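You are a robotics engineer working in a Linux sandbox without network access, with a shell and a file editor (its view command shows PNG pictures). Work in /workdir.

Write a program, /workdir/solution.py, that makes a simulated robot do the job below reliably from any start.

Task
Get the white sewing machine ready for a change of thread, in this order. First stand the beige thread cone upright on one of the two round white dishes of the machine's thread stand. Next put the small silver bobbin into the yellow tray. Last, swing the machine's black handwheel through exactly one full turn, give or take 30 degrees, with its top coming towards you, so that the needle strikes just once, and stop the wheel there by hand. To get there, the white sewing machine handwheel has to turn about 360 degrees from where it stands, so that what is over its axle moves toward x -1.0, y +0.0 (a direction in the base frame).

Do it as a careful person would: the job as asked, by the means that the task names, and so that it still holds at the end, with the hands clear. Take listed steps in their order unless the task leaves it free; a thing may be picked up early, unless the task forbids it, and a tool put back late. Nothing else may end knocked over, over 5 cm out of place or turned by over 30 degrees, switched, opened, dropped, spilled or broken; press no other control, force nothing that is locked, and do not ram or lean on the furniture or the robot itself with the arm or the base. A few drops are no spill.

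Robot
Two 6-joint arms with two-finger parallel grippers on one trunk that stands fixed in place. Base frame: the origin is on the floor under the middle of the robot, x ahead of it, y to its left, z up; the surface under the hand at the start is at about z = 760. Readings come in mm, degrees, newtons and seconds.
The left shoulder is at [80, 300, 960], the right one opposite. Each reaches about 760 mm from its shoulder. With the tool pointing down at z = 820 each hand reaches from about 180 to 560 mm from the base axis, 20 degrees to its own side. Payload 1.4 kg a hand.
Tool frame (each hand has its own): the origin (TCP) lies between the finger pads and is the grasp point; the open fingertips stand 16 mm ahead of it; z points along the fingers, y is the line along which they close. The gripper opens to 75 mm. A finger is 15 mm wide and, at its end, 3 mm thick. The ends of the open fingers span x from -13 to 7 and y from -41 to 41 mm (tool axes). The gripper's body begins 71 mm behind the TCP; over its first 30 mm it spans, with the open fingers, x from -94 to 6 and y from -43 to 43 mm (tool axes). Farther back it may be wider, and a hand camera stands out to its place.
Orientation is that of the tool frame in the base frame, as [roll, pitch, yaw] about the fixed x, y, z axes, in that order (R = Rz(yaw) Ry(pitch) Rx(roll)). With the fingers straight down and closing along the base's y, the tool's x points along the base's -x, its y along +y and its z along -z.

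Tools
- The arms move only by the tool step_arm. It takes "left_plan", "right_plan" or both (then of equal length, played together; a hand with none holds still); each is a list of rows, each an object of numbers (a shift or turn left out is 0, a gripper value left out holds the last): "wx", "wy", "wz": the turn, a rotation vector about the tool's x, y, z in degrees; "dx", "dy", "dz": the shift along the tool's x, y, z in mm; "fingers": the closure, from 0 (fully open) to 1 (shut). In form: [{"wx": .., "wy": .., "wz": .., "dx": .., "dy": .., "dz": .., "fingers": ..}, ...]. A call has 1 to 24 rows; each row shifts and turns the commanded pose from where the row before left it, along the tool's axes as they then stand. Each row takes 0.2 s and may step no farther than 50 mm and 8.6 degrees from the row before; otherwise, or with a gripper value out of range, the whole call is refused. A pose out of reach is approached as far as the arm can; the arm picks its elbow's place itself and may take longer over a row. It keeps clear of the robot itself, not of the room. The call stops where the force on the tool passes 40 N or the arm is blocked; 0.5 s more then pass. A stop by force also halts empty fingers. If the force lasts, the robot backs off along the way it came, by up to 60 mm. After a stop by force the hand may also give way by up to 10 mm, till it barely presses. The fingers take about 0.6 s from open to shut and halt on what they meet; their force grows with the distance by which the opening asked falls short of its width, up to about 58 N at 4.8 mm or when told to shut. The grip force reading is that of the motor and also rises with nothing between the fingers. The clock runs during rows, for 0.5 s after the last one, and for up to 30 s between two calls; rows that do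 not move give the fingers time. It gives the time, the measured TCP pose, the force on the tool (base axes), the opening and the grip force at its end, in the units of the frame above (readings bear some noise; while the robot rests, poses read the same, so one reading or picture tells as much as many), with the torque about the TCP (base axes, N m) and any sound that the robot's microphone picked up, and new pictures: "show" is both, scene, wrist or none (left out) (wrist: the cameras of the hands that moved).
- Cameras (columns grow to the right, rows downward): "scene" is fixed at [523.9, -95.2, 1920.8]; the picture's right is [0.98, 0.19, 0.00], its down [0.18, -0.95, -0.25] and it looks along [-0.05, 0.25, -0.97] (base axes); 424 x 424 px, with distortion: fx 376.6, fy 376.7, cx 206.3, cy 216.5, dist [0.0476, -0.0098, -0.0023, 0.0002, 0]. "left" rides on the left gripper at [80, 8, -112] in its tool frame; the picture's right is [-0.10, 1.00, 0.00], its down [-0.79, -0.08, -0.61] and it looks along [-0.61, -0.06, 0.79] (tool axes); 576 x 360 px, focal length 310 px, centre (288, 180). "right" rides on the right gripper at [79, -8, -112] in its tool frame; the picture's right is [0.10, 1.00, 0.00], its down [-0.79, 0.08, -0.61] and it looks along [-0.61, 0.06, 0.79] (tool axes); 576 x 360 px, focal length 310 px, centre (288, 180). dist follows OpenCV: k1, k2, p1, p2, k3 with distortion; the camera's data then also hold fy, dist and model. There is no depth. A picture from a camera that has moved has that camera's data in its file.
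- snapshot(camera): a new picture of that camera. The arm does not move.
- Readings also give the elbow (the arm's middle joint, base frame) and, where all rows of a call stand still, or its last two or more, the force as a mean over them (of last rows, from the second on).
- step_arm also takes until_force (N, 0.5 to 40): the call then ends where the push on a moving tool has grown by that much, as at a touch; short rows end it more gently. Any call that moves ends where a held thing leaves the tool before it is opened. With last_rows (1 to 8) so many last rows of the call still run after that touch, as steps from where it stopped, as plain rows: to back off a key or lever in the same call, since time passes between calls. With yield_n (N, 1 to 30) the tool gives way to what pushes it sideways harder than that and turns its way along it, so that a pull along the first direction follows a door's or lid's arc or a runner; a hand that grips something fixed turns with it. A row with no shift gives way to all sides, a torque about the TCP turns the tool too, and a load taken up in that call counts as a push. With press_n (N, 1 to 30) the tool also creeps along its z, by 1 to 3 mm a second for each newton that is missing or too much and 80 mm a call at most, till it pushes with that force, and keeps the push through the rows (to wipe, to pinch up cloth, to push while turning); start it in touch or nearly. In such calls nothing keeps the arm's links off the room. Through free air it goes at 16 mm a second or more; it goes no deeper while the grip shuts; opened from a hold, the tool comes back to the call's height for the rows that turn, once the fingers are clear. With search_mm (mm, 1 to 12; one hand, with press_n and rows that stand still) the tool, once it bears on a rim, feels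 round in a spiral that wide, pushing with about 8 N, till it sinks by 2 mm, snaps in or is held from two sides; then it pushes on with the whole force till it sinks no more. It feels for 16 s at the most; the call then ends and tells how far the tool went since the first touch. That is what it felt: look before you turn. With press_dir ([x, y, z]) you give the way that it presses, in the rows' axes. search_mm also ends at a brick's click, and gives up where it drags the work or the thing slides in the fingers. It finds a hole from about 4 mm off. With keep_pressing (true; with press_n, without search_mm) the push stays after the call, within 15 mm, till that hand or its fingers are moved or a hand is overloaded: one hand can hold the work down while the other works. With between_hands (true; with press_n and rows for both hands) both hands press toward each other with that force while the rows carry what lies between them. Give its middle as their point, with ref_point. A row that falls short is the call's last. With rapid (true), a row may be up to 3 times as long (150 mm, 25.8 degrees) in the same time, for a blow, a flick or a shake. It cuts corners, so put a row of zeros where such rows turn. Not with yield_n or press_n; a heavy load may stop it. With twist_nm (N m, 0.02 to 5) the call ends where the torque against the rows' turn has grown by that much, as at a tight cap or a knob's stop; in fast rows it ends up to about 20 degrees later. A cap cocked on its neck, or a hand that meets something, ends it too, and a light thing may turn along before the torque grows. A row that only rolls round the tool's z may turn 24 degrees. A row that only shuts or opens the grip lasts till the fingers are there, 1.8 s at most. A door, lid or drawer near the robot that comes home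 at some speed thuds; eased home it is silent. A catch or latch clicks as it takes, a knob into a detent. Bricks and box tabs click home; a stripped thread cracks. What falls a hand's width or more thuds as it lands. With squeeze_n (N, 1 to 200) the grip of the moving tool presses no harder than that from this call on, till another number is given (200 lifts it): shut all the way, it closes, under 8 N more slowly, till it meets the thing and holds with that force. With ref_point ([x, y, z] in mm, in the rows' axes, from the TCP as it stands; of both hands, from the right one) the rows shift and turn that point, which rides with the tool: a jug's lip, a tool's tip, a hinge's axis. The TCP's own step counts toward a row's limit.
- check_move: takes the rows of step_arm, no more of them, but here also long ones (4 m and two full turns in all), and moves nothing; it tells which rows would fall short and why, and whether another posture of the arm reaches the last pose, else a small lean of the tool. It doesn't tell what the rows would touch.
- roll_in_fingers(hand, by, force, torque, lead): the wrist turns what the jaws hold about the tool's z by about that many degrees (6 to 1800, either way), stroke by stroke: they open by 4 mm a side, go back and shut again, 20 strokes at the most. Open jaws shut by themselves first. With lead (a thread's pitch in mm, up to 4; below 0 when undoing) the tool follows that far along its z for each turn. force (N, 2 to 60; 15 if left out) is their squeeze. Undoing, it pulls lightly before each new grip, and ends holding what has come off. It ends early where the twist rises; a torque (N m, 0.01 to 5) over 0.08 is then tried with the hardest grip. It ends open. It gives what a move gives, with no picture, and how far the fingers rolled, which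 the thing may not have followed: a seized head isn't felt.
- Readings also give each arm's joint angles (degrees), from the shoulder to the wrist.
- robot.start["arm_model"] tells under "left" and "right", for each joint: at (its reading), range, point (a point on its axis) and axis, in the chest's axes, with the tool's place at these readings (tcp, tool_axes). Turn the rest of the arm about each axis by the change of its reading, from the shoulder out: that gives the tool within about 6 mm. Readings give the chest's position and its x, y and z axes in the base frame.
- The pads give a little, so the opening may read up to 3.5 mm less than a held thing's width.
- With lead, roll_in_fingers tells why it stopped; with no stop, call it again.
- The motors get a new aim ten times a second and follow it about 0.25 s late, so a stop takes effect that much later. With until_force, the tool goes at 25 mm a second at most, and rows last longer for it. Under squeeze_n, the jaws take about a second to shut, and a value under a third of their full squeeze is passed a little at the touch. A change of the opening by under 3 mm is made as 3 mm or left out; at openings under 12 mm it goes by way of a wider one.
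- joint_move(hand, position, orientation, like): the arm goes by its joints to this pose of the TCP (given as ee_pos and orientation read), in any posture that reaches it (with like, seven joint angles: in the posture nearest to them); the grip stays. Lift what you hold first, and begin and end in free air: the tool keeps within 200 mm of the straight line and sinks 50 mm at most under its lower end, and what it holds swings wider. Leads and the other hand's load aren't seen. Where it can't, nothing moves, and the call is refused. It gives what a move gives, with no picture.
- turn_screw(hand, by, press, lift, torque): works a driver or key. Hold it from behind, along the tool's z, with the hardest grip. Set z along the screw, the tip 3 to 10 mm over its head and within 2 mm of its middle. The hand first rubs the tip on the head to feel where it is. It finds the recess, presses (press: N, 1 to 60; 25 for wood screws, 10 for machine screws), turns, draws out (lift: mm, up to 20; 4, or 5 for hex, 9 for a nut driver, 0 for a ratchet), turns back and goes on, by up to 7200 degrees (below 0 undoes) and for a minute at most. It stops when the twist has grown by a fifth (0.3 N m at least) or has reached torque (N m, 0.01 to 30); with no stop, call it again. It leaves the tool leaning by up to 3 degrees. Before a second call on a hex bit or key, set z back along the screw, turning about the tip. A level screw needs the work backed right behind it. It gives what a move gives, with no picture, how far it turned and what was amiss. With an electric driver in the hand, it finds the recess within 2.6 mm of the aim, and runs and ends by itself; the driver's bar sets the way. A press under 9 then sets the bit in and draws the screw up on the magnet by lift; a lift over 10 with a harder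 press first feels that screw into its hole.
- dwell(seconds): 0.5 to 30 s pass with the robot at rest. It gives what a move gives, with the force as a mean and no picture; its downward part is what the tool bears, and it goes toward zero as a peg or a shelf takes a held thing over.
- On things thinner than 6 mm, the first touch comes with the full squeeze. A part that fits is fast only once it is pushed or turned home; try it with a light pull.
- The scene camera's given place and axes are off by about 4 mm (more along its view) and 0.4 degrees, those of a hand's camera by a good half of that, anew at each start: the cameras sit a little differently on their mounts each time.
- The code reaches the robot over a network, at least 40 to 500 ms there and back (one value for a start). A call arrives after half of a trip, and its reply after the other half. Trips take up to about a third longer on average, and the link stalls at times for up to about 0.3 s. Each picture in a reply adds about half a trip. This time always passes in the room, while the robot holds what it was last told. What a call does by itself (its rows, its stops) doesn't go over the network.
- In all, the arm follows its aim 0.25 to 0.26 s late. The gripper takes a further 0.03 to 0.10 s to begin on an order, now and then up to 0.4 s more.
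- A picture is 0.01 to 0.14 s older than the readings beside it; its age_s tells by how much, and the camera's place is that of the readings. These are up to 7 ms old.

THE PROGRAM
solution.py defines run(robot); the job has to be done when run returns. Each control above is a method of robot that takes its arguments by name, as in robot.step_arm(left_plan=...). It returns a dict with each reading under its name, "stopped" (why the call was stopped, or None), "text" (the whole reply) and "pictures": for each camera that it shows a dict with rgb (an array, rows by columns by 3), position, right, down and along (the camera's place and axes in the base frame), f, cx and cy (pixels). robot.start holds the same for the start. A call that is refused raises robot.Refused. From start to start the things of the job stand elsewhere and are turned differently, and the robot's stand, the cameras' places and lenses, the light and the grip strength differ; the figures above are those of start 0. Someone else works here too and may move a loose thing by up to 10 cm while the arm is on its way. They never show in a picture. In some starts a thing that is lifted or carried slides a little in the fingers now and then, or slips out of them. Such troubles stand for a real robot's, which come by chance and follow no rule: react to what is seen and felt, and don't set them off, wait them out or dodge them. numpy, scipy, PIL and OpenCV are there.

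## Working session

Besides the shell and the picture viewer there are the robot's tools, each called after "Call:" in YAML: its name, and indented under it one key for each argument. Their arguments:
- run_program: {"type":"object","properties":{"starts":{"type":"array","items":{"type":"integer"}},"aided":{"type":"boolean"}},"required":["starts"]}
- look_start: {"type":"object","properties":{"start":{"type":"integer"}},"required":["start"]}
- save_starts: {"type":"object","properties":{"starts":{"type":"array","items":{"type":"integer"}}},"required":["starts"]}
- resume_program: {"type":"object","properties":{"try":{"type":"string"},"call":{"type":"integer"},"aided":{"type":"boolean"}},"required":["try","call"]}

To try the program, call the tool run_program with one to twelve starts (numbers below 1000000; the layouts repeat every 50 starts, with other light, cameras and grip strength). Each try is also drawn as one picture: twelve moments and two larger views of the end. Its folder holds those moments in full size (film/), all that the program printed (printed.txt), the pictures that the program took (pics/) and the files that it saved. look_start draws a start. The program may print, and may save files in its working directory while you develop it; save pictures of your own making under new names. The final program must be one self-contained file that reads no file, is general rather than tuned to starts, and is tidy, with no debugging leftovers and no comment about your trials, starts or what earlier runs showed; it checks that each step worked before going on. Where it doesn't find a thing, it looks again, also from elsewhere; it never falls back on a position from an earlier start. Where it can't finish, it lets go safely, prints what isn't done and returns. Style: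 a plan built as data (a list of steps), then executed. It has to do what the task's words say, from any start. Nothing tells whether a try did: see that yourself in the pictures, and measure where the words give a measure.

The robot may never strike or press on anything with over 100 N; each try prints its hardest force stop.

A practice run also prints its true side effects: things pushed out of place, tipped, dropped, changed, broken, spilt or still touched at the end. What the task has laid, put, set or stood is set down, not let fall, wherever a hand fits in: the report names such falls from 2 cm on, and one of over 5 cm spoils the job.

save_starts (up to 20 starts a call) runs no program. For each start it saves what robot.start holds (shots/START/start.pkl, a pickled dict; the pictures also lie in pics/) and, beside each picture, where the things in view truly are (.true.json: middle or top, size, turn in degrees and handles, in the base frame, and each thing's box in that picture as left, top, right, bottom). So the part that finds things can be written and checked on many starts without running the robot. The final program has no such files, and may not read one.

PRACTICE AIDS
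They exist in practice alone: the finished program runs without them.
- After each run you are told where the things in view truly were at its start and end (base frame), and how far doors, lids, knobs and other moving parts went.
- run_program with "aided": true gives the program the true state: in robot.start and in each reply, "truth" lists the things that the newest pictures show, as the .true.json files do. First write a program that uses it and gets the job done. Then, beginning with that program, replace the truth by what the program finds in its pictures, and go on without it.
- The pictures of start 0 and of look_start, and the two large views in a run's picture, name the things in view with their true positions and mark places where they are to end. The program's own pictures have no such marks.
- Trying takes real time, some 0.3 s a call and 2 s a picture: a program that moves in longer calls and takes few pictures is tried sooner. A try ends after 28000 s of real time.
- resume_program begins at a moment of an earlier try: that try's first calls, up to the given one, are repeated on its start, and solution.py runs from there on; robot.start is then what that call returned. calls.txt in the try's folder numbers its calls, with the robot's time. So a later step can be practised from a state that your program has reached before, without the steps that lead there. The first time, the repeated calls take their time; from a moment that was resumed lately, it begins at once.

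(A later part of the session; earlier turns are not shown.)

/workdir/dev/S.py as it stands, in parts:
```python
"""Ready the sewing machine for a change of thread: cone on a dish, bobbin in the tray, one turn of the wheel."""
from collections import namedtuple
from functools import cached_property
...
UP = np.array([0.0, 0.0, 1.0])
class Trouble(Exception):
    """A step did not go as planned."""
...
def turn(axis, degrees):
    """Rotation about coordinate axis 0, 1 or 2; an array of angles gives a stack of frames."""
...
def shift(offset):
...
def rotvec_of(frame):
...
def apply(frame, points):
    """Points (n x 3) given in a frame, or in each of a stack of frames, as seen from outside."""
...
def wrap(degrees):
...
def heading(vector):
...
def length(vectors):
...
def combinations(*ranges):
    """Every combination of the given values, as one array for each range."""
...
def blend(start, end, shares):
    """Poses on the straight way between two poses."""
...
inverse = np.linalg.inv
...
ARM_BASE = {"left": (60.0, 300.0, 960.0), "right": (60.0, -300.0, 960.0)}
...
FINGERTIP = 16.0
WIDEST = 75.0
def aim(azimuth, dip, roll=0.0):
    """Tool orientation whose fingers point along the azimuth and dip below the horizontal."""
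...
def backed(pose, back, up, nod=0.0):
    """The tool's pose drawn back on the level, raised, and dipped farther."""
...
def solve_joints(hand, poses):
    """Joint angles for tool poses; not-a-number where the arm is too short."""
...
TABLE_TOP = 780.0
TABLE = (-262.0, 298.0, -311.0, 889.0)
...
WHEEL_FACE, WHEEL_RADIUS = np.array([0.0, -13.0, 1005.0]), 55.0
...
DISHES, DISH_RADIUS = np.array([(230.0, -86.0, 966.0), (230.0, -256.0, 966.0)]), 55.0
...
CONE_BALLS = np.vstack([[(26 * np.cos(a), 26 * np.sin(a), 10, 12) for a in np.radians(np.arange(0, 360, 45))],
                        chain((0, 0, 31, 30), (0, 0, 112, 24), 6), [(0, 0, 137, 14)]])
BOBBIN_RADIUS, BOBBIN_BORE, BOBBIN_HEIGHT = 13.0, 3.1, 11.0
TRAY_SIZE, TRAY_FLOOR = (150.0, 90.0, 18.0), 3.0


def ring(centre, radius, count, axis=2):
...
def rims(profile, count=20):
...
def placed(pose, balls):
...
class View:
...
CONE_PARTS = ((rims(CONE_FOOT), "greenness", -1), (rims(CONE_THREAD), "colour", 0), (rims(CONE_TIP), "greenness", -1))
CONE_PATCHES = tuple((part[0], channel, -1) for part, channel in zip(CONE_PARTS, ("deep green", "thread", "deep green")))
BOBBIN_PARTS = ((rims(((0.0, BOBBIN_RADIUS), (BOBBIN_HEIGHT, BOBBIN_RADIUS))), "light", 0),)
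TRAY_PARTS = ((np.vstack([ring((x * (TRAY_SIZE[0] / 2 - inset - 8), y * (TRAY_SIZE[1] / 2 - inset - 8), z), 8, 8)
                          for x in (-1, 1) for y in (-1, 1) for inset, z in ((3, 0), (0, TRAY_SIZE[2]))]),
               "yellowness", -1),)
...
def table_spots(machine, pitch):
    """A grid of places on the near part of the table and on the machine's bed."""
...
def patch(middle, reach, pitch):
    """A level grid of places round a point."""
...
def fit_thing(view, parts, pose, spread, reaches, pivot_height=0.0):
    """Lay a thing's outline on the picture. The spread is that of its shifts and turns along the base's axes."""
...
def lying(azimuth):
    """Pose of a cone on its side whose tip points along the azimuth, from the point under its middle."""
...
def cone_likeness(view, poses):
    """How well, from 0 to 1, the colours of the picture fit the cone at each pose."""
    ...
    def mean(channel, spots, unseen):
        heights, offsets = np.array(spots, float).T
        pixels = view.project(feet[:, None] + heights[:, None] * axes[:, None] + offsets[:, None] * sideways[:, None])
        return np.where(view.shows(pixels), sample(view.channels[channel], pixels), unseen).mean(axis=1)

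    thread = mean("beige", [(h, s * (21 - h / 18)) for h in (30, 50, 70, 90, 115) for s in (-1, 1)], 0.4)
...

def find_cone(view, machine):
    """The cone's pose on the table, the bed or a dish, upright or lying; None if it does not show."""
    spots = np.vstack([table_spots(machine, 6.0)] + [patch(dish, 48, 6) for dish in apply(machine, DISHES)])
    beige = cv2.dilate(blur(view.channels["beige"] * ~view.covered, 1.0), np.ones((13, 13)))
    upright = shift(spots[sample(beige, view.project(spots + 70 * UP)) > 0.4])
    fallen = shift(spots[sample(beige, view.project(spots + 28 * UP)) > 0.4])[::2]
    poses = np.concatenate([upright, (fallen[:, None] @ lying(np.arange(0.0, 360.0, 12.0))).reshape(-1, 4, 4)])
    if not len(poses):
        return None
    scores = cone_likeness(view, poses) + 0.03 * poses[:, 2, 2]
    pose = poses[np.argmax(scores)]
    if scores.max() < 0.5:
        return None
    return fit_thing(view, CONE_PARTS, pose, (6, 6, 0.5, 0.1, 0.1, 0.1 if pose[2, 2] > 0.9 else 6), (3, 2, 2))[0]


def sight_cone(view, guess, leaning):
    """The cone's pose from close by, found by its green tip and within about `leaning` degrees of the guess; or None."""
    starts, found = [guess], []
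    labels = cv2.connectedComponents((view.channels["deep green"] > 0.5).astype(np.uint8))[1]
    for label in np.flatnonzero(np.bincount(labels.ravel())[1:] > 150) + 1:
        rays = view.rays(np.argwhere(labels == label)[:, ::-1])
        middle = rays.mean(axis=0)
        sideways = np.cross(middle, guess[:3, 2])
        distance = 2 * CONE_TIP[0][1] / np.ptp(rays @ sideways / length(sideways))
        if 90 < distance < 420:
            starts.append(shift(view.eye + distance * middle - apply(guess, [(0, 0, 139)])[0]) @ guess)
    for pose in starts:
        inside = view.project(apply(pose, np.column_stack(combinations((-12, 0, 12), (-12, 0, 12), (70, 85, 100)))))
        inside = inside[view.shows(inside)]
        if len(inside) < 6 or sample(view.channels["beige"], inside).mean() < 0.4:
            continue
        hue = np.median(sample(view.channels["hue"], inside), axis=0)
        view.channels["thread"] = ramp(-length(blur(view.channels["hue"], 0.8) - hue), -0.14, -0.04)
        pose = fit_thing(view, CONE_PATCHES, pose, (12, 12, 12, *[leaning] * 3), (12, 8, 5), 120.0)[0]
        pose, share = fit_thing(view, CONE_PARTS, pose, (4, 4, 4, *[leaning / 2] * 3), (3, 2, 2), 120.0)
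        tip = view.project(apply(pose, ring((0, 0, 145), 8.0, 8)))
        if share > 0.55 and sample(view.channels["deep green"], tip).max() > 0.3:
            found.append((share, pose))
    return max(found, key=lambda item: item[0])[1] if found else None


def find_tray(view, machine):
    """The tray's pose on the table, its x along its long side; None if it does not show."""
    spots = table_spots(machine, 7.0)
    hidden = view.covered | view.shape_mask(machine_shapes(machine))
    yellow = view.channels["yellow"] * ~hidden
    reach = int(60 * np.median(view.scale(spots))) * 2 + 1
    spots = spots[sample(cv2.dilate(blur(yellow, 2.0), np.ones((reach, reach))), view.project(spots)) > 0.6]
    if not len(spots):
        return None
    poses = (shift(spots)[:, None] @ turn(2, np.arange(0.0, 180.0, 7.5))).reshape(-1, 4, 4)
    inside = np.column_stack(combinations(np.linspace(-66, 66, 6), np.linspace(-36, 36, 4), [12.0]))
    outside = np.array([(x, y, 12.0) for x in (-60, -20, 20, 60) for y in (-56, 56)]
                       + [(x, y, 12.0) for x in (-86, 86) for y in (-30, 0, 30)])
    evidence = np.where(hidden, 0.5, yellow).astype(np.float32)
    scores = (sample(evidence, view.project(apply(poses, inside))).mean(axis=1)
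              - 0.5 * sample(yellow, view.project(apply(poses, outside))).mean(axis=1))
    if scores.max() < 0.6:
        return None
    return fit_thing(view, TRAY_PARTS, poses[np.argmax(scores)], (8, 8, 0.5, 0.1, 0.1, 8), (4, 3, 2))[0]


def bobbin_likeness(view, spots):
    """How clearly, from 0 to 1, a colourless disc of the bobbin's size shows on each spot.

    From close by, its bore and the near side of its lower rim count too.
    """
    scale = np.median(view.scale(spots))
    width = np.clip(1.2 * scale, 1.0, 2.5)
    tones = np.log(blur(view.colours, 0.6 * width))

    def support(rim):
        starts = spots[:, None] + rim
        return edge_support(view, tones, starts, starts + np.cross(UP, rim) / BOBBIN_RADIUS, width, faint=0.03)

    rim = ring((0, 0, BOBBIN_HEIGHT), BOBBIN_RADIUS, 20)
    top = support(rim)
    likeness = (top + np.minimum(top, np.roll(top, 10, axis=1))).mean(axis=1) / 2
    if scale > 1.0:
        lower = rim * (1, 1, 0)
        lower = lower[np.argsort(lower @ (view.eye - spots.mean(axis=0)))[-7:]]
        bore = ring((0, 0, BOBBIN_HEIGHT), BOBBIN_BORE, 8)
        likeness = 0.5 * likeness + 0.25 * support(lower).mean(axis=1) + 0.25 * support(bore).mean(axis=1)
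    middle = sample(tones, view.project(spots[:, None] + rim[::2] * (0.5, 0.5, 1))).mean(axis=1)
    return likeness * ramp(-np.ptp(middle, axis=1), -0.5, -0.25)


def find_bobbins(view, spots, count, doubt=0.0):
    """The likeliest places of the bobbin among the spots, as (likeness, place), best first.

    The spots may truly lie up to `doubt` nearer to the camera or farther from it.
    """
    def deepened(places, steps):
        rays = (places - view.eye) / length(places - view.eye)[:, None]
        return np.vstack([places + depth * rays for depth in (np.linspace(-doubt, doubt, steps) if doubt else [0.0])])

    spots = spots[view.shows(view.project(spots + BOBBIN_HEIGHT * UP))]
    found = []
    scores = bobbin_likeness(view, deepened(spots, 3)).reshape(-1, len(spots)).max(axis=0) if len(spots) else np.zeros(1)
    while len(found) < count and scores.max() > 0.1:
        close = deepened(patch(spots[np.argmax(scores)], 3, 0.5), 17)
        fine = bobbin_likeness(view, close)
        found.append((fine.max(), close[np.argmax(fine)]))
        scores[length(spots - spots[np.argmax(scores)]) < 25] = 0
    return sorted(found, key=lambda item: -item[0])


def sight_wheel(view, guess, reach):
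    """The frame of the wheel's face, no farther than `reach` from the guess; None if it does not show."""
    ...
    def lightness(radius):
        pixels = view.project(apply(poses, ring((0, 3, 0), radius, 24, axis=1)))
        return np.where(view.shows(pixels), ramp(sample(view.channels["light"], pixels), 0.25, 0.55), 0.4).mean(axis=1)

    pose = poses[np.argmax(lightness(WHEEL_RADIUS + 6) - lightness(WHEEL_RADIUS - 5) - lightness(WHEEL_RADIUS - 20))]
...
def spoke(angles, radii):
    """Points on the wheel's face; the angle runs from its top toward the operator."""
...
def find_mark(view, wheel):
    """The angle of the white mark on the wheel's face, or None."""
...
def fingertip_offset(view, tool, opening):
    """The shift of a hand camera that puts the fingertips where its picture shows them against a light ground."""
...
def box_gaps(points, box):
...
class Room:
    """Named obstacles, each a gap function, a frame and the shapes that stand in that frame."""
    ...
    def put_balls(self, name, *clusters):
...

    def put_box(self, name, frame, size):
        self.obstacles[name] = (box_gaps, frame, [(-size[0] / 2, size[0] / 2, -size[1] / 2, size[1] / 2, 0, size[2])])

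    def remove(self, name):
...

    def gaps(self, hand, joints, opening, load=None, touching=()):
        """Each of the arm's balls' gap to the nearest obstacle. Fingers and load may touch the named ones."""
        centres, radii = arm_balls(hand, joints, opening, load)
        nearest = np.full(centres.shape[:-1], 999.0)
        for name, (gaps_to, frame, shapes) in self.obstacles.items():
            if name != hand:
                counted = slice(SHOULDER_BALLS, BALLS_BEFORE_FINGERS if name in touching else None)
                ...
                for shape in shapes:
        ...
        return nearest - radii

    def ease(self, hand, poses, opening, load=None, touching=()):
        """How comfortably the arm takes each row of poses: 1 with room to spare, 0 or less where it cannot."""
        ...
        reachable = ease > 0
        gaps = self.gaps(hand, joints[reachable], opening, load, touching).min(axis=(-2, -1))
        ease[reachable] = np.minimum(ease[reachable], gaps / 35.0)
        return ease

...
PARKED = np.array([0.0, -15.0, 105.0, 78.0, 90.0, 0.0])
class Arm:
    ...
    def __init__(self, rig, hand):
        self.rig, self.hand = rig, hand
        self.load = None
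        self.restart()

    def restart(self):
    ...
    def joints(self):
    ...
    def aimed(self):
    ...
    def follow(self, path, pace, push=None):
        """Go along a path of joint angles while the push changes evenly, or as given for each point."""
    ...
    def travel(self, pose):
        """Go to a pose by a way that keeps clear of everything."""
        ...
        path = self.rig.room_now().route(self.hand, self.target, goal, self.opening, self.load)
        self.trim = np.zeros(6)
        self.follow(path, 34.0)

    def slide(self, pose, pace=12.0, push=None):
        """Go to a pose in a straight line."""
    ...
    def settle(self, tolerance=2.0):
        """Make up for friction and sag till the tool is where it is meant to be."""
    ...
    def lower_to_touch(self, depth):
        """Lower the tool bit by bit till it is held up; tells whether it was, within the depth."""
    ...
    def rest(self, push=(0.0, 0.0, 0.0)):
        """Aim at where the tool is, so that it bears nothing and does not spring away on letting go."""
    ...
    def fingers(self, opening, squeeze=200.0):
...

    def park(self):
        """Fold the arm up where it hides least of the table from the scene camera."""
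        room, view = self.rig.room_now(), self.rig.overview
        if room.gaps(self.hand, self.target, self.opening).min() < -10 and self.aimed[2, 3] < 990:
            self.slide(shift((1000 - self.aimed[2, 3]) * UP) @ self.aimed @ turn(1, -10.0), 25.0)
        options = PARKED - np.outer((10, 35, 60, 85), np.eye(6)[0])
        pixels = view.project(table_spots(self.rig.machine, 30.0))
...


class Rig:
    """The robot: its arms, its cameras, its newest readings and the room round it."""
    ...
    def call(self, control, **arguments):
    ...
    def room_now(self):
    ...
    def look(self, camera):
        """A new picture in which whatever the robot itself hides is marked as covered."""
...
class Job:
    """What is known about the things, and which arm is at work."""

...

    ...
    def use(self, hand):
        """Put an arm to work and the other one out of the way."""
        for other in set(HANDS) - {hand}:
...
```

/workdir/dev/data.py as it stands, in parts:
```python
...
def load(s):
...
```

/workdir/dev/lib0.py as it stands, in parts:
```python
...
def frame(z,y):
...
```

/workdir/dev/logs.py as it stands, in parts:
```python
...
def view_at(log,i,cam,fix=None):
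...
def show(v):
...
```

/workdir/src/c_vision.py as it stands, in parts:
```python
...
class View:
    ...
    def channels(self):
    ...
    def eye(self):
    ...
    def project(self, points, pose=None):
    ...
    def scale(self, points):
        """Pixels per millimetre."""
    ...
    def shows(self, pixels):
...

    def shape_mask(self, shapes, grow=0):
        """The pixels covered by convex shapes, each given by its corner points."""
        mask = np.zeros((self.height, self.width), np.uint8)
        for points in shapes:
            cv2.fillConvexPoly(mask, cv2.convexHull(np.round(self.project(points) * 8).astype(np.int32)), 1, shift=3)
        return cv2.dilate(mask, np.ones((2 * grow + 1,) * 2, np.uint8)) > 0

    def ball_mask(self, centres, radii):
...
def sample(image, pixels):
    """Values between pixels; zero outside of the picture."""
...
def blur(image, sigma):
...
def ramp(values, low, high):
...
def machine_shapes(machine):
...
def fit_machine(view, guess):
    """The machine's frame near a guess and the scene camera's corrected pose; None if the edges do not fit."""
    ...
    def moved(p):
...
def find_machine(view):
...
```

View /workdir/dev/a.png

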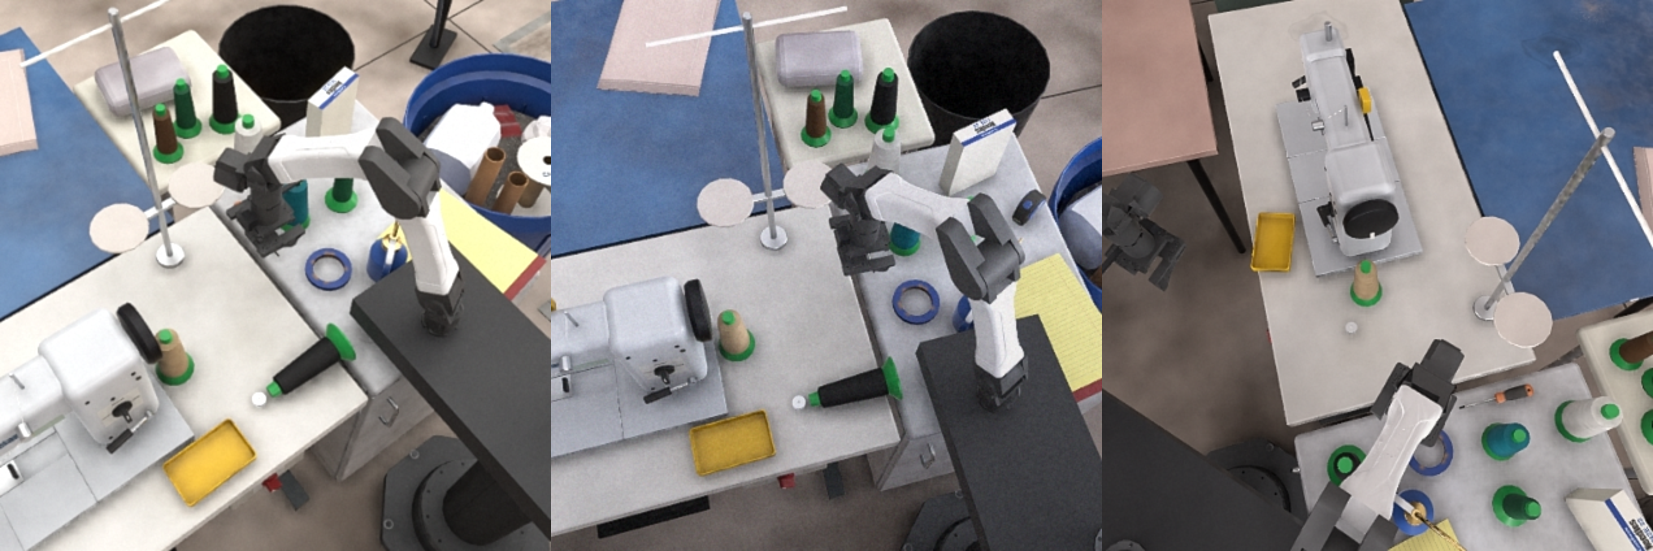

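```bash
cd /workdir; cp -r src dev/src_v1; python - <<'E'
p='src/a_arm.py';s=open(p).read()
s=s.replace('from collections import namedtuple','from collections import Counter, namedtuple')
open(p,'w').write(s)

p='src/c_vision.py';s=open(p).read()
s=s.replace('''        for points in shapes:
            cv2.fillConvexPoly(mask, cv2.convexHull(np.round(self.project(points) * 8).astype(np.int32)), 1, shift=3)
''','''        for points in shapes:
            if self.scale(points).min() < self.focal[0]:
                cv2.fillConvexPoly(mask, cv2.convexHull(np.round(self.project(points) * 8).astype(np.int32)), 1, shift=3)
''')
s=s.replace('''    def shape_mask(''','''    def values(self, channel, points, unseen):
        """A channel's values at points of the room, with a stand-in for those that do not show."""
        pixels = self.project(points)
        return np.where(self.shows(pixels), sample(self.channels[channel], pixels), unseen)

    def shape_mask(''')
open(p,'w').write(s)

p='src/d_find.py';s=open(p).read()
s=s.replace('''BOBBIN_PARTS = ((rims(((0.0, BOBBIN_RADIUS), (BOBBIN_HEIGHT, BOBBIN_RADIUS))), "light", 0),)\n''','')
s=s.replace('''        pixels = view.project(feet[:, None] + heights[:, None] * axes[:, None] + offsets[:, None] * sideways[:, None])
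        return np.where(view.shows(pixels), sample(view.channels[channel], pixels), unseen).mean(axis=1)
''','''        points = feet[:, None] + heights[:, None] * axes[:, None] + offsets[:, None] * sideways[:, None]
        return view.values(channel, points, unseen).mean(axis=1)
''')
s=s.replace('''def find_cone(view, machine):
    """The cone's pose on the table, the bed or a dish, upright or lying; None if it does not show."""
    spots = np.vstack([table_spots(machine, 6.0)] + [patch(dish, 48, 6) for dish in apply(machine, DISHES)])
''','''def find_cone(view, spots):
    """The cone's pose on one of the spots, upright or lying; None if it does not show."""
''')
s=s.replace('''    """The cone's pose from close by, found by its green tip and within about `leaning` degrees of the guess; or None."""
    starts, found = [guess], []
''','''    """The cone's pose from close by, within about `leaning` degrees of the guess; None if it does not show."""
    steps = np.arange(-30.0, 31.0, 5.0)
    shifts = np.column_stack(combinations(steps, steps, steps[3:-3]))
    near = shift(shifts) @ guess
    starts, found = [guess, near[np.argmax(cone_likeness(view, near) - 0.001 * length(shifts))]], []
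''')
s=s.replace('''        tip = view.project(apply(pose, ring((0, 0, 145), 8.0, 8)))
        if share > 0.55 and sample(view.channels["deep green"], tip).max() > 0.3:''','''        ends = apply(pose, rims(((145.0, 8.0), (6.0, 33.0)), 8))
        if share > 0.55 and view.values("deep green", ends, 0.0).max() > 0.3:''')
a=s.index('def find_tray');b=s.index('def bobbin_likeness')
s=s[:a]+'''def find_tray(view, spots):
    """The tray's pose on one of the spots, its x along its long side; None if it does not show."""
    reach = int(60 * np.median(view.scale(spots))) * 2 + 1
    yellow = cv2.dilate(blur(view.channels["yellow"] * ~view.covered, 2.0), np.ones((reach, reach)))
    spots = spots[sample(yellow, view.project(spots)) > 0.6]
    if not len(spots):
        return None
    poses = (shift(spots)[:, None] @ turn(2, np.arange(0.0, 180.0, 7.5))).reshape(-1, 4, 4)
    inside = np.column_stack(combinations(np.linspace(-66, 66, 6), np.linspace(-36, 36, 4), [12.0]))
    outside = np.array([(x, y, 12.0) for x in (-60, -20, 20, 60) for y in (-56, 56)]
                       + [(x, y, 12.0) for x in (-86, 86) for y in (-30, 0, 30)])
    scores = (view.values("yellow", apply(poses, inside), 0.45).mean(axis=1)
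              - 0.5 * view.values("yellow", apply(poses, outside), 0.0).mean(axis=1))
    if scores.max() < 0.6:
        return None
    reaches = np.array([12, 8, 5]) * max(view.scale(spots).mean(), 0.35)
    return fit_thing(view, TRAY_PARTS, poses[np.argmax(scores)], (8, 8, 3, 0.1, 0.1, 8), (*reaches, 2))[0]


def yellow_round(view, place):
    """Whether the tray's yellow shows all round a place, as far as that can be seen."""
    return np.mean(view.values("yellow", apply(shift(place), ring((0, 0, 0), 26.0, 16)), 0.6)) > 0.62


'''+s[b:]
s=s.replace('''    spots = spots[view.shows(view.project(spots + BOBBIN_HEIGHT * UP))]
    found = []
    scores = bobbin_likeness(view, deepened(spots, 3)).reshape(-1, len(spots)).max(axis=0) if len(spots) else np.zeros(1)
''','''    spots, found = spots[view.shows(view.project(spots + BOBBIN_HEIGHT * UP))], []
    if not len(spots):
        return found
    scores = bobbin_likeness(view, deepened(spots, 3)).reshape(-1, len(spots)).max(axis=0)
''')
s=s.replace('''        pixels = view.project(apply(poses, ring((0, 3, 0), radius, 24, axis=1)))
        return np.where(view.shows(pixels), ramp(sample(view.channels["light"], pixels), 0.25, 0.55), 0.4).mean(axis=1)
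''','''        return ramp(view.values("light", apply(poses, ring((0, 3, 0), radius, 24, axis=1)), 0.37), 0.25, 0.55).mean(axis=1)
''')
open(p,'w').write(s)

p='src/b_shapes.py';s=open(p).read()
s=s.replace('''TRAY_SIZE, TRAY_FLOOR = (150.0, 90.0, 18.0), 3.0
''','''BOBBIN_BOXES = np.array([(-11, 11, -11, 11, 0, BOBBIN_HEIGHT)])
TRAY_SIZE, TRAY_FLOOR = (150.0, 90.0, 18.0), 3.0
TRAY_WALLS = np.array([(-75, 75, -45, -40, 0, 18), (-75, 75, 40, 45, 0, 18), (-75, -70, -45, 45, 0, 18), (70, 75, -45, 45, 0, 18)])
CONE_ANYWHERE = np.array([(*TABLE[:3], 450.0, TABLE_TOP, 930.0)])  # kept out of while the cone's place is unknown
''')
open(p,'w').write(s)

p='src/e_room.py';s=open(p).read()
s=s.replace('''    def put_box(self, name, frame, size):
        self.obstacles[name] = (box_gaps, frame, [(-size[0] / 2, size[0] / 2, -size[1] / 2, size[1] / 2, 0, size[2])])
''','''    def put_boxes(self, name, frame, boxes):
        self.obstacles[name] = (box_gaps, frame, boxes)
''')
s=s.replace('''        gaps = self.gaps(hand, joints[reachable], opening, load, touching).min(axis=(-2, -1))
        ease[reachable] = np.minimum(ease[reachable], gaps / 35.0)
''','''        if reachable.any():
            gaps = self.gaps(hand, joints[reachable], opening, load, touching).min(axis=(-2, -1))
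            ease[reachable] = np.minimum(ease[reachable], gaps / 35.0)
''')
open(p,'w').write(s)

p='src/f_motion.py';s=open(p).read()
s=s.replace('''        self.load = None
        self.restart()''','''        self.load = None    # balls round what the hand carries
        self.refuge = None  # the pose in free air from which it went to work
        self.restart()''')
s=s.replace('''        self.trim = np.zeros(6)
        self.follow(path, 34.0)
''','''        self.trim, self.refuge = np.zeros(6), None
        self.follow(path, 34.0)
        self.refuge = pose
''')
s=s.replace('''        room, view = self.rig.room_now(), self.rig.overview
        if room.gaps(self.hand, self.target, self.opening).min() < -10 and self.aimed[2, 3] < 990:
            self.slide(shift((1000 - self.aimed[2, 3]) * UP) @ self.aimed @ turn(1, -10.0), 25.0)
        options =''','''        view = self.rig.overview
        options =''')
s=s.replace('''    def park(self):
        """Fold the arm up''','''    def rise(self, height):
        """Lift the tool toward a height, as far as there is reach and room."""
        ends = backed(self.aimed, 0.0, 0.0)[None] if False else None
        return ends

    def park(self):
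        """Fold the arm up''') if False else s
open(p,'w').write(s)
E
cat > src/g_job.py <<'E'


# ---------------------------------------------------------------- the job's state and the survey

THINGS = ("cone", "tray", "bobbin")
AZIMUTHS = np.arange(-180.0, 180.0, 10.0)
SEARCH_SPOTS = np.array([(x, y, TABLE_TOP) for x, y in ((-170, -170), (50, -170), (-190, 70), (-190, 270), (190, -20))])


class Job:
    """What is known about the things, and which arm is at work."""

    def __init__(self, robot):
        self.rig = Rig(robot)
        self.arm = None
        self.places = dict.fromkeys(THINGS)  # where each loose thing was last seen
        self.false_leads = []                # places at which the hand did not get the bobbin
        self.held = self.hold = None         # the thing in the hand, and its pose in the tool's frame
        self.origin = None                   # the tool's pose when it took that thing
        self.drift = np.zeros(3)             # from where the scene camera sees a thing to where the hand finds it
        self.lean = np.eye(4)                # how an upright thing seems to lean to the hand at work
        self.cone_carried = self.bobbin_laid = False
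        self.mark = None                     # the angle at which the wheel's mark was last seen
        self.turned = self.unseen = 0.0      # how far the mark had come by then, and the fingertips since

    def note(self, tag, **kw):  # DEV
        self.rig.robot.note(tag, hand=self.arm and self.arm.hand, fixes=dict(self.rig.camera_fixes), M=self.rig.machine, **kw)  # DEV

    def use(self, hand):
        """Put an arm to work and the other one out of the way."""
        for other in set(HANDS) - {hand}:
            self.rig.arms[other].park()
        self.arm = self.rig.arms[hand]
        return self.arm

    def record(self, thing, pose):
        """Note a thing's place, or with None that it is unknown, and keep the arms clear of it."""
        room = self.rig.room
        self.places[thing] = pose
        room.remove(thing)
        if thing == "cone" and pose is not None:
            room.put_balls(thing, placed(pose, CONE_BALLS))
        elif thing == "cone" and self.held != thing:
            room.put_boxes(thing, self.rig.machine, CONE_ANYWHERE)
        elif pose is not None:
            room.put_boxes(thing, pose, TRAY_WALLS if thing == "tray" else BOBBIN_BOXES)

    def take_up(self, thing, hold):
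        self.held, self.hold = thing, hold
        self.arm.load = placed(hold, CONE_BALLS) if thing == "cone" else None
        self.record(thing, None)

    def give_up(self, pose):
        """Note that the held thing has left the hand, and where it is if that is known."""
        thing, self.held, self.hold, self.arm.load = self.held, None, None, None
        self.record(thing, pose)

    def lose_track(self, thing):
        self.record(thing, None)
        return Trouble(f"the {thing} is not where it seemed to be")


def locate_machine(job):
    """Find the machine past the arms, then park them and place it afresh in the open view."""
    rig = job.rig
    for parked in (False, True):
        rig.camera_fixes["scene"], fix = np.eye(4), rig.camera_fixes["scene"]
        view = rig.look("scene")
        found = fit_machine(view, rig.machine) if parked else find_machine(view)
        if found is not None:
            rig.machine, rig.room, fix = found[0], Room(found[0]), inverse(view.pose) @ found[1]
        elif not parked:
            for arm in rig.arms.values():
                arm.slide(backed(arm.aimed, 0.0, 50.0), 25.0)
            raise Trouble("it does not show")
        view.pose, rig.camera_fixes["scene"], rig.overview = view.pose @ fix, fix, view
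        for thing in THINGS:
            job.record(thing, None)
        take_stock(job, view, THINGS)
        park_arms(job)


def best_bobbin(job, view):
    """The likeliest place of the bobbin; each false lead makes its own place less likely and the test stricter."""
    leads = [(likeness - 0.25 * sum(length(place - false) < 25 for false in job.false_leads), place)
             for likeness, place in find_bobbins(view, table_spots(job.rig.machine, 2.5), 5)]
    likeness, place = max(leads, key=lambda lead: lead[0], default=(0.0, None))
    job.note("bobbin leads", scores=[lead[0] for lead in leads], best=place)  # DEV
    return shift(place) if likeness > 0.34 + 0.04 * min(len(job.false_leads), 4) else None


def take_stock(job, view, things):
    """Note where a picture shows the named things."""
    machine, seen = job.rig.machine, {}
    if "cone" in things and job.cone_carried:
        seen["cone"] = find_cone(view, np.vstack([patch(dish, 42, 6) for dish in apply(machine, DISHES)]))
    if "cone" in things and seen.get("cone") is None:
        seen["cone"] = find_cone(view, table_spots(machine, 6.0))
    cone = job.places["cone"] if seen.get("cone") is None else seen["cone"]
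    view.covered |= view.shape_mask(machine_shapes(machine))
    view.covered |= view.shape_mask([apply(cone, part[0]) for part in CONE_PARTS if cone is not None], 1)
    if "tray" in things:
        seen["tray"] = find_tray(view, table_spots(machine, 7.0))
    if "bobbin" in things:
        seen["bobbin"] = best_bobbin(job, view)
    for thing, pose in seen.items():
        if pose is not None:
            job.record(thing, pose)
    job.note("stock", **seen)  # DEV


def glance(job):
    """Take stock with the scene camera, the arms where they are."""
    job.rig.overview = job.rig.look("scene")
    take_stock(job, job.rig.overview, ("tray",) if job.held else THINGS)


def park_arms(job):
    for arm in job.rig.arms.values():
        if job.places["cone"] is None and job.held != "cone":
            arm.rise(975.0)
        arm.park()


def survey(job):
    park_arms(job)
    glance(job)


def locate(job, thing):
    """A thing's pose. If the scene camera has not shown it, the hands' cameras search the table."""
    rig = job.rig
    azimuths, dips = combinations(AZIMUTHS, (60.0, 75.0, 90.0))
    for spot in apply(rig.machine, SEARCH_SPOTS):
        if job.places[thing] is not None:
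            break
        poses = shift(spot) @ aim(azimuths, dips) @ shift([50.0, 0.0, -250.0])
        inward = np.cos(np.radians(azimuths - heading(rig.machine[:3, 3] - spot)))
        options = []
        for hand in [job.arm.hand] if job.held else HANDS:
            scores = np.minimum(rig.room_now().ease(hand, poses[:, None], WIDEST), 0.7) + 0.003 * (dips - 90) + 0.05 * inward
            options.append((scores.max(), hand, np.argmax(scores)))
        score, hand, best = max(options)
        job.note("search", thing=thing, score=score, which=hand, az=azimuths[best], dip=dips[best])  # DEV
        if score > 0:
            arm = job.use(hand)
            arm.travel(poses[best])
            if not job.held:
                arm.fingers(WIDEST)
            take_stock(job, rig.look(hand), (thing,))
    if job.places[thing] is None:
        raise Trouble(f"the {thing} shows nowhere")
    return job.places[thing]


def check_hold(job):
    if job.arm.opening < 6:
        raise Trouble(f"the {job.held} has slipped out of the fingers")


def set_down(job, pose, opening):
    """From just above a tool pose, lower the held thing till it is borne, and let go of it there."""
    arm = job.arm
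    arm.slide(backed(pose, 0.0, 14.0))
    if not arm.lower_to_touch(45.0):
        raise Trouble(f"nothing bears the {job.held}")
    check_hold(job)
    arm.rest(-0.5 * UP)
    job.note("down", miss=arm.pose[:3, 3] - pose[:3, 3], opening=arm.opening)  # DEV
    place = arm.pose @ job.hold
    arm.fingers(0.0, 4.0)
    arm.fingers(opening)
    job.give_up(place)
E
cat > src/h_cone.py <<'E'


# ---------------------------------------------------------------- the cone
# The hand takes it from the side, with the camera toward its foot, and carries it to the dish nearly level.

CONE_WEIGHT = 2.4
PLACE_STAGES = ((0.0, 35.0), (0.0, 0.0), (75.0, 15.0))  # (back, up) from the grip
Way = namedtuple("Way", "height azimuths dips stages")   # stages are (back, up, nod) in the cone's frame
STANDING = Way(108.0, AZIMUTHS, (10.0, 13.0, 16.0, 20.0), ((95.0, 35.0, 20.0), (45.0, 6.0, 4.0), (0.0, 0.0)))
LYING = Way(85.0, (0.0,), (0.0, 5.0, 10.0, 15.0), ((85.0, 0.0), (45.0, 0.0), (0.0, 0.0)))


def is_upright(cone):
    return cone[2, 2] > 0.9


def side_grip(height, azimuth, dip):
    """The tool's pose in the cone's frame."""
    return shift(height * UP) @ aim(azimuth, dip) @ shift([0, 0, 2.0])


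def staged(poses, stages):
    return np.stack([backed(poses, *stage) for stage in stages], axis=-3)


def best_placing(job, hand, hold, lean):
    """The easiest tool pose that stands the held cone on a dish, and its ease.

    At the end of the arm's reach the cone may be a little short of the middle and tipped back.
    """
    dish, azimuth, tip, short = combinations((0, 1), AZIMUTHS, (0.0, 3.0, 6.0, 9.0, 12.0), (0.0, 5.0, 10.0))
    level_hold = hold @ turn(2, heading(inverse(hold)[:3, 2]))
    feet = shift(apply(job.rig.machine, DISHES)[dish] + job.drift) @ turn(2, azimuth) @ shift(np.outer(short, (-1, 0, 0)))
    poses = feet @ lean @ turn(1, -tip) @ inverse(level_hold)
    ease = job.rig.room_now().ease(hand, staged(poses, PLACE_STAGES), WIDEST, ignoring=("cone",))
    sideways = np.abs(wrap(azimuth - heading(feet[:, :3, 3] - ARM_BASE[hand])))
    scores = np.minimum(ease, 0.7) - 0.025 * tip - 0.01 * short - 0.001 * sideways
    return poses[np.argmax(scores)], scores.max()


def best_picking(job, hand, cone, way, dip, roll=0.0):
    """The easiest grip, in the cone's frame, on the cone at that pose, and its ease."""
    grips = side_grip(way.height, np.array(way.azimuths), dip) @ turn(2, roll)
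    poses = cone @ staged(grips, way.stages)
    ease = job.rig.room_now().ease(hand, poses, WIDEST, touching=("table",), ignoring=("cone",))
    ease -= 0.001 * np.abs(wrap(heading(-poses[:, -1, :3, 0] + poses[:, -1, :3, 2]) - heading(cone[:3, 3] - ARM_BASE[hand])))
    return grips[np.argmax(ease)], ease.max()


def placing_eases(job, way):
    """For each hand and dip of the grip, how easily it would stand the cone on a dish."""
    return {(hand, dip): best_placing(job, hand, inverse(side_grip(way.height, 0.0, dip)), np.eye(4))[1]
            for hand in HANDS for dip in way.dips}


def best_carrying(job, cone, way, placings):
    """The score, hand and grip that best get the cone from that pose to a dish."""
    options = []
    for (hand, dip), placing in placings.items():
        if placing > -0.6:
            grip, picking = best_picking(job, hand, cone, way, dip)
            options.append((min(picking, placing + 0.2) + 0.2 * (picking + placing), hand, grip))
    return max(options, key=lambda option: option[0], default=(-9.0, None, None))


def choose_cone_grip(job, cone, way):
    """A hand and a grip that reach a dish too; failing that, any with which the cone can be moved."""
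    score, hand, grip = best_carrying(job, cone, way, placing_eases(job, way))
    job.note("cone grip", best=score, which=hand, up=cone[2, 2])  # DEV
    if score < 0:
        rolls = (0.0,) if way is STANDING else (0.0, 180.0)
        options = [(*best_picking(job, hand, cone, way, dip, roll), hand)
                   for hand in HANDS for dip in (-25.0, -10.0, 0.0, 10.0, 20.0, 30.0, 45.0) for roll in rolls]
        grip, score, hand = max(options, key=lambda option: option[1])
        job.note("cone regrip", best=score, which=hand, grip=rotvec_of(grip))  # DEV
    if score < -0.1:
        raise Trouble("neither arm reaches the cone")
    return hand, grip


def take_cone(job):
    rig, cone = job.rig, locate(job, "cone")
    way = STANDING if is_upright(cone) else LYING
    cone = shift(cone[:3, 3]) if way is STANDING else cone
    job.drift, job.lean = np.zeros(3), np.eye(4)
    hand, grip = choose_cone_grip(job, cone, way)
    arm = job.use(hand)
    arm.travel(cone @ backed(grip, *way.stages[0]))
    arm.fingers(WIDEST)
    from_afar = find_cone(rig.look("scene"), table_spots(rig.machine, 6.0))
    for stage, leaning, tolerance in zip(way.stages, (2.0 if way is STANDING else 6.0, 4.0, 2.0), (45.0, 18.0, 14.0)):
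        arm.slide(cone @ backed(grip, *stage))
        arm.settle(3.0)
        seen = sight_cone(rig.look(hand), cone, leaning)
        job.note("cone seen", leaning=leaning, cone=cone, seen=seen, lean=seen is not None and np.degrees(seen[:2, 2]))  # DEV
        if seen is None or length(apply(seen - cone, [way.height * UP])) > tolerance:
            raise job.lose_track("cone")
        cone = seen
    arm.slide(cone @ grip)
    arm.settle()
    arm.fingers(0.0, 30.0 if way is STANDING else 50.0)
    seen = sight_cone(rig.look(hand), cone, 2.0)
    job.note("cone gripped", cone=cone, seen=seen, opening=arm.opening)  # DEV
    if not 36 < arm.opening < 58:
        raise job.lose_track("cone")
    if from_afar is not None and length(apply(cone - from_afar, [70 * UP])) < 32:
        job.drift = apply(cone - from_afar, [70 * UP])[0] * (1, 1, 0)
    if way is STANDING:
        facing = turn(2, heading(grip[:3, 2]))
        job.lean = inverse(facing) @ shift(-cone[:3, 3]) @ cone @ facing
    job.origin, job.cone_carried = arm.pose, True
    job.take_up("cone", inverse(arm.pose) @ (cone if seen is None else seen))
    arm.slide(arm.aimed, push=CONE_WEIGHT * UP)
    arm.slide(backed(arm.aimed, 8.0, 30.0 if way is STANDING else 60.0))
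    arm.refuge = None
    arm.settle(5.0)
    check_cone_hold(job)


def check_cone_hold(job):
    """See that the cone is still in the fingers, and how it sits there. Tells how far its foot has shifted."""
    arm, before = job.arm, job.hold
    check_hold(job)
    view = job.rig.look(arm.hand)
    for leaning in (6.0, 20.0):
        seen = sight_cone(view, arm.pose @ before, leaning)
        job.note("cone held", cone=arm.pose @ before, seen=seen, opening=arm.opening, foot=seen is not None and (inverse(arm.pose) @ seen - before)[:3, 3], turn=seen is not None and rotvec_of(inverse(arm.pose) @ seen @ inverse(before)))  # DEV
        if seen is not None:
            job.take_up("cone", inverse(arm.pose) @ seen)
            break
    return length(job.hold[:3, 3] - before[:3, 3])


def move_cone_within_reach(job):
    """Put the cone back on the table, turned and placed so that it can be taken in a way that reaches a dish."""
    arm, rig, was = job.arm, job.rig, job.origin @ job.hold
    way = STANDING if was[2, 2] > 0.7 else LYING
    spots = table_spots(rig.machine, 55.0)
    inner = apply(inverse(rig.machine), spots)
    spots = spots[(inner[:, 2] == TABLE_TOP) & (box_gaps(inner, (*TABLE, 0, 2000)) < -100)]
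    attitudes = turn(2, AZIMUTHS[::2]) if way is STANDING else lying(AZIMUTHS[::2])
    cones = (shift(spots)[:, None] @ attitudes).reshape(-1, 4, 4)
    poses = cones @ inverse(job.hold @ turn(2, heading(inverse(job.hold)[:3, 2])))
    ease = rig.room_now().ease(arm.hand, staged(poses, ((0, 0), (0, 50))), WIDEST, arm.load, touching=("table",))
    placings, best = placing_eases(job, way), np.argsort(-ease)[:60]
    scores = [min(ease[k], best_carrying(job, shift(cones[k, :3, 3]) if way is STANDING else cones[k], way, placings)[0])
              for k in best]
    job.note("cone shift", score=max(scores), to=cones[best[np.argmax(scores)]])  # DEV
    if max(scores) < 0:
        raise Trouble("there is no place from which an arm gets the cone to a dish")
    put_back(job, poses[best[np.argmax(scores)]])


def put_back(job, pose):
    """Set the held thing down on the table with the tool at that pose, and take the hand away."""
    arm = job.arm
    arm.travel(backed(pose, 0.0, 50.0))
    arm.settle(4.0)
    set_down(job, pose, WIDEST)
    arm.slide(backed(arm.pose @ shift([0, 0, -65.0]), 0.0, 20.0), push=np.zeros(3))
    arm.refuge = None


def stand_cone(job):
    arm = job.arm
    for _ in range(4):
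        place, ease = best_placing(job, arm.hand, job.hold, job.lean)
        job.note("placing", place=place, ease=ease, tilt=np.degrees((place @ job.hold)[:2, 2]), drift=job.drift)  # DEV
        if ease < -0.6:
            return move_cone_within_reach(job)
        arm.push = CONE_WEIGHT * UP
        arm.travel(backed(place, *PLACE_STAGES[0]))
        arm.settle(4.0)
        if check_cone_hold(job) < 10:
            break
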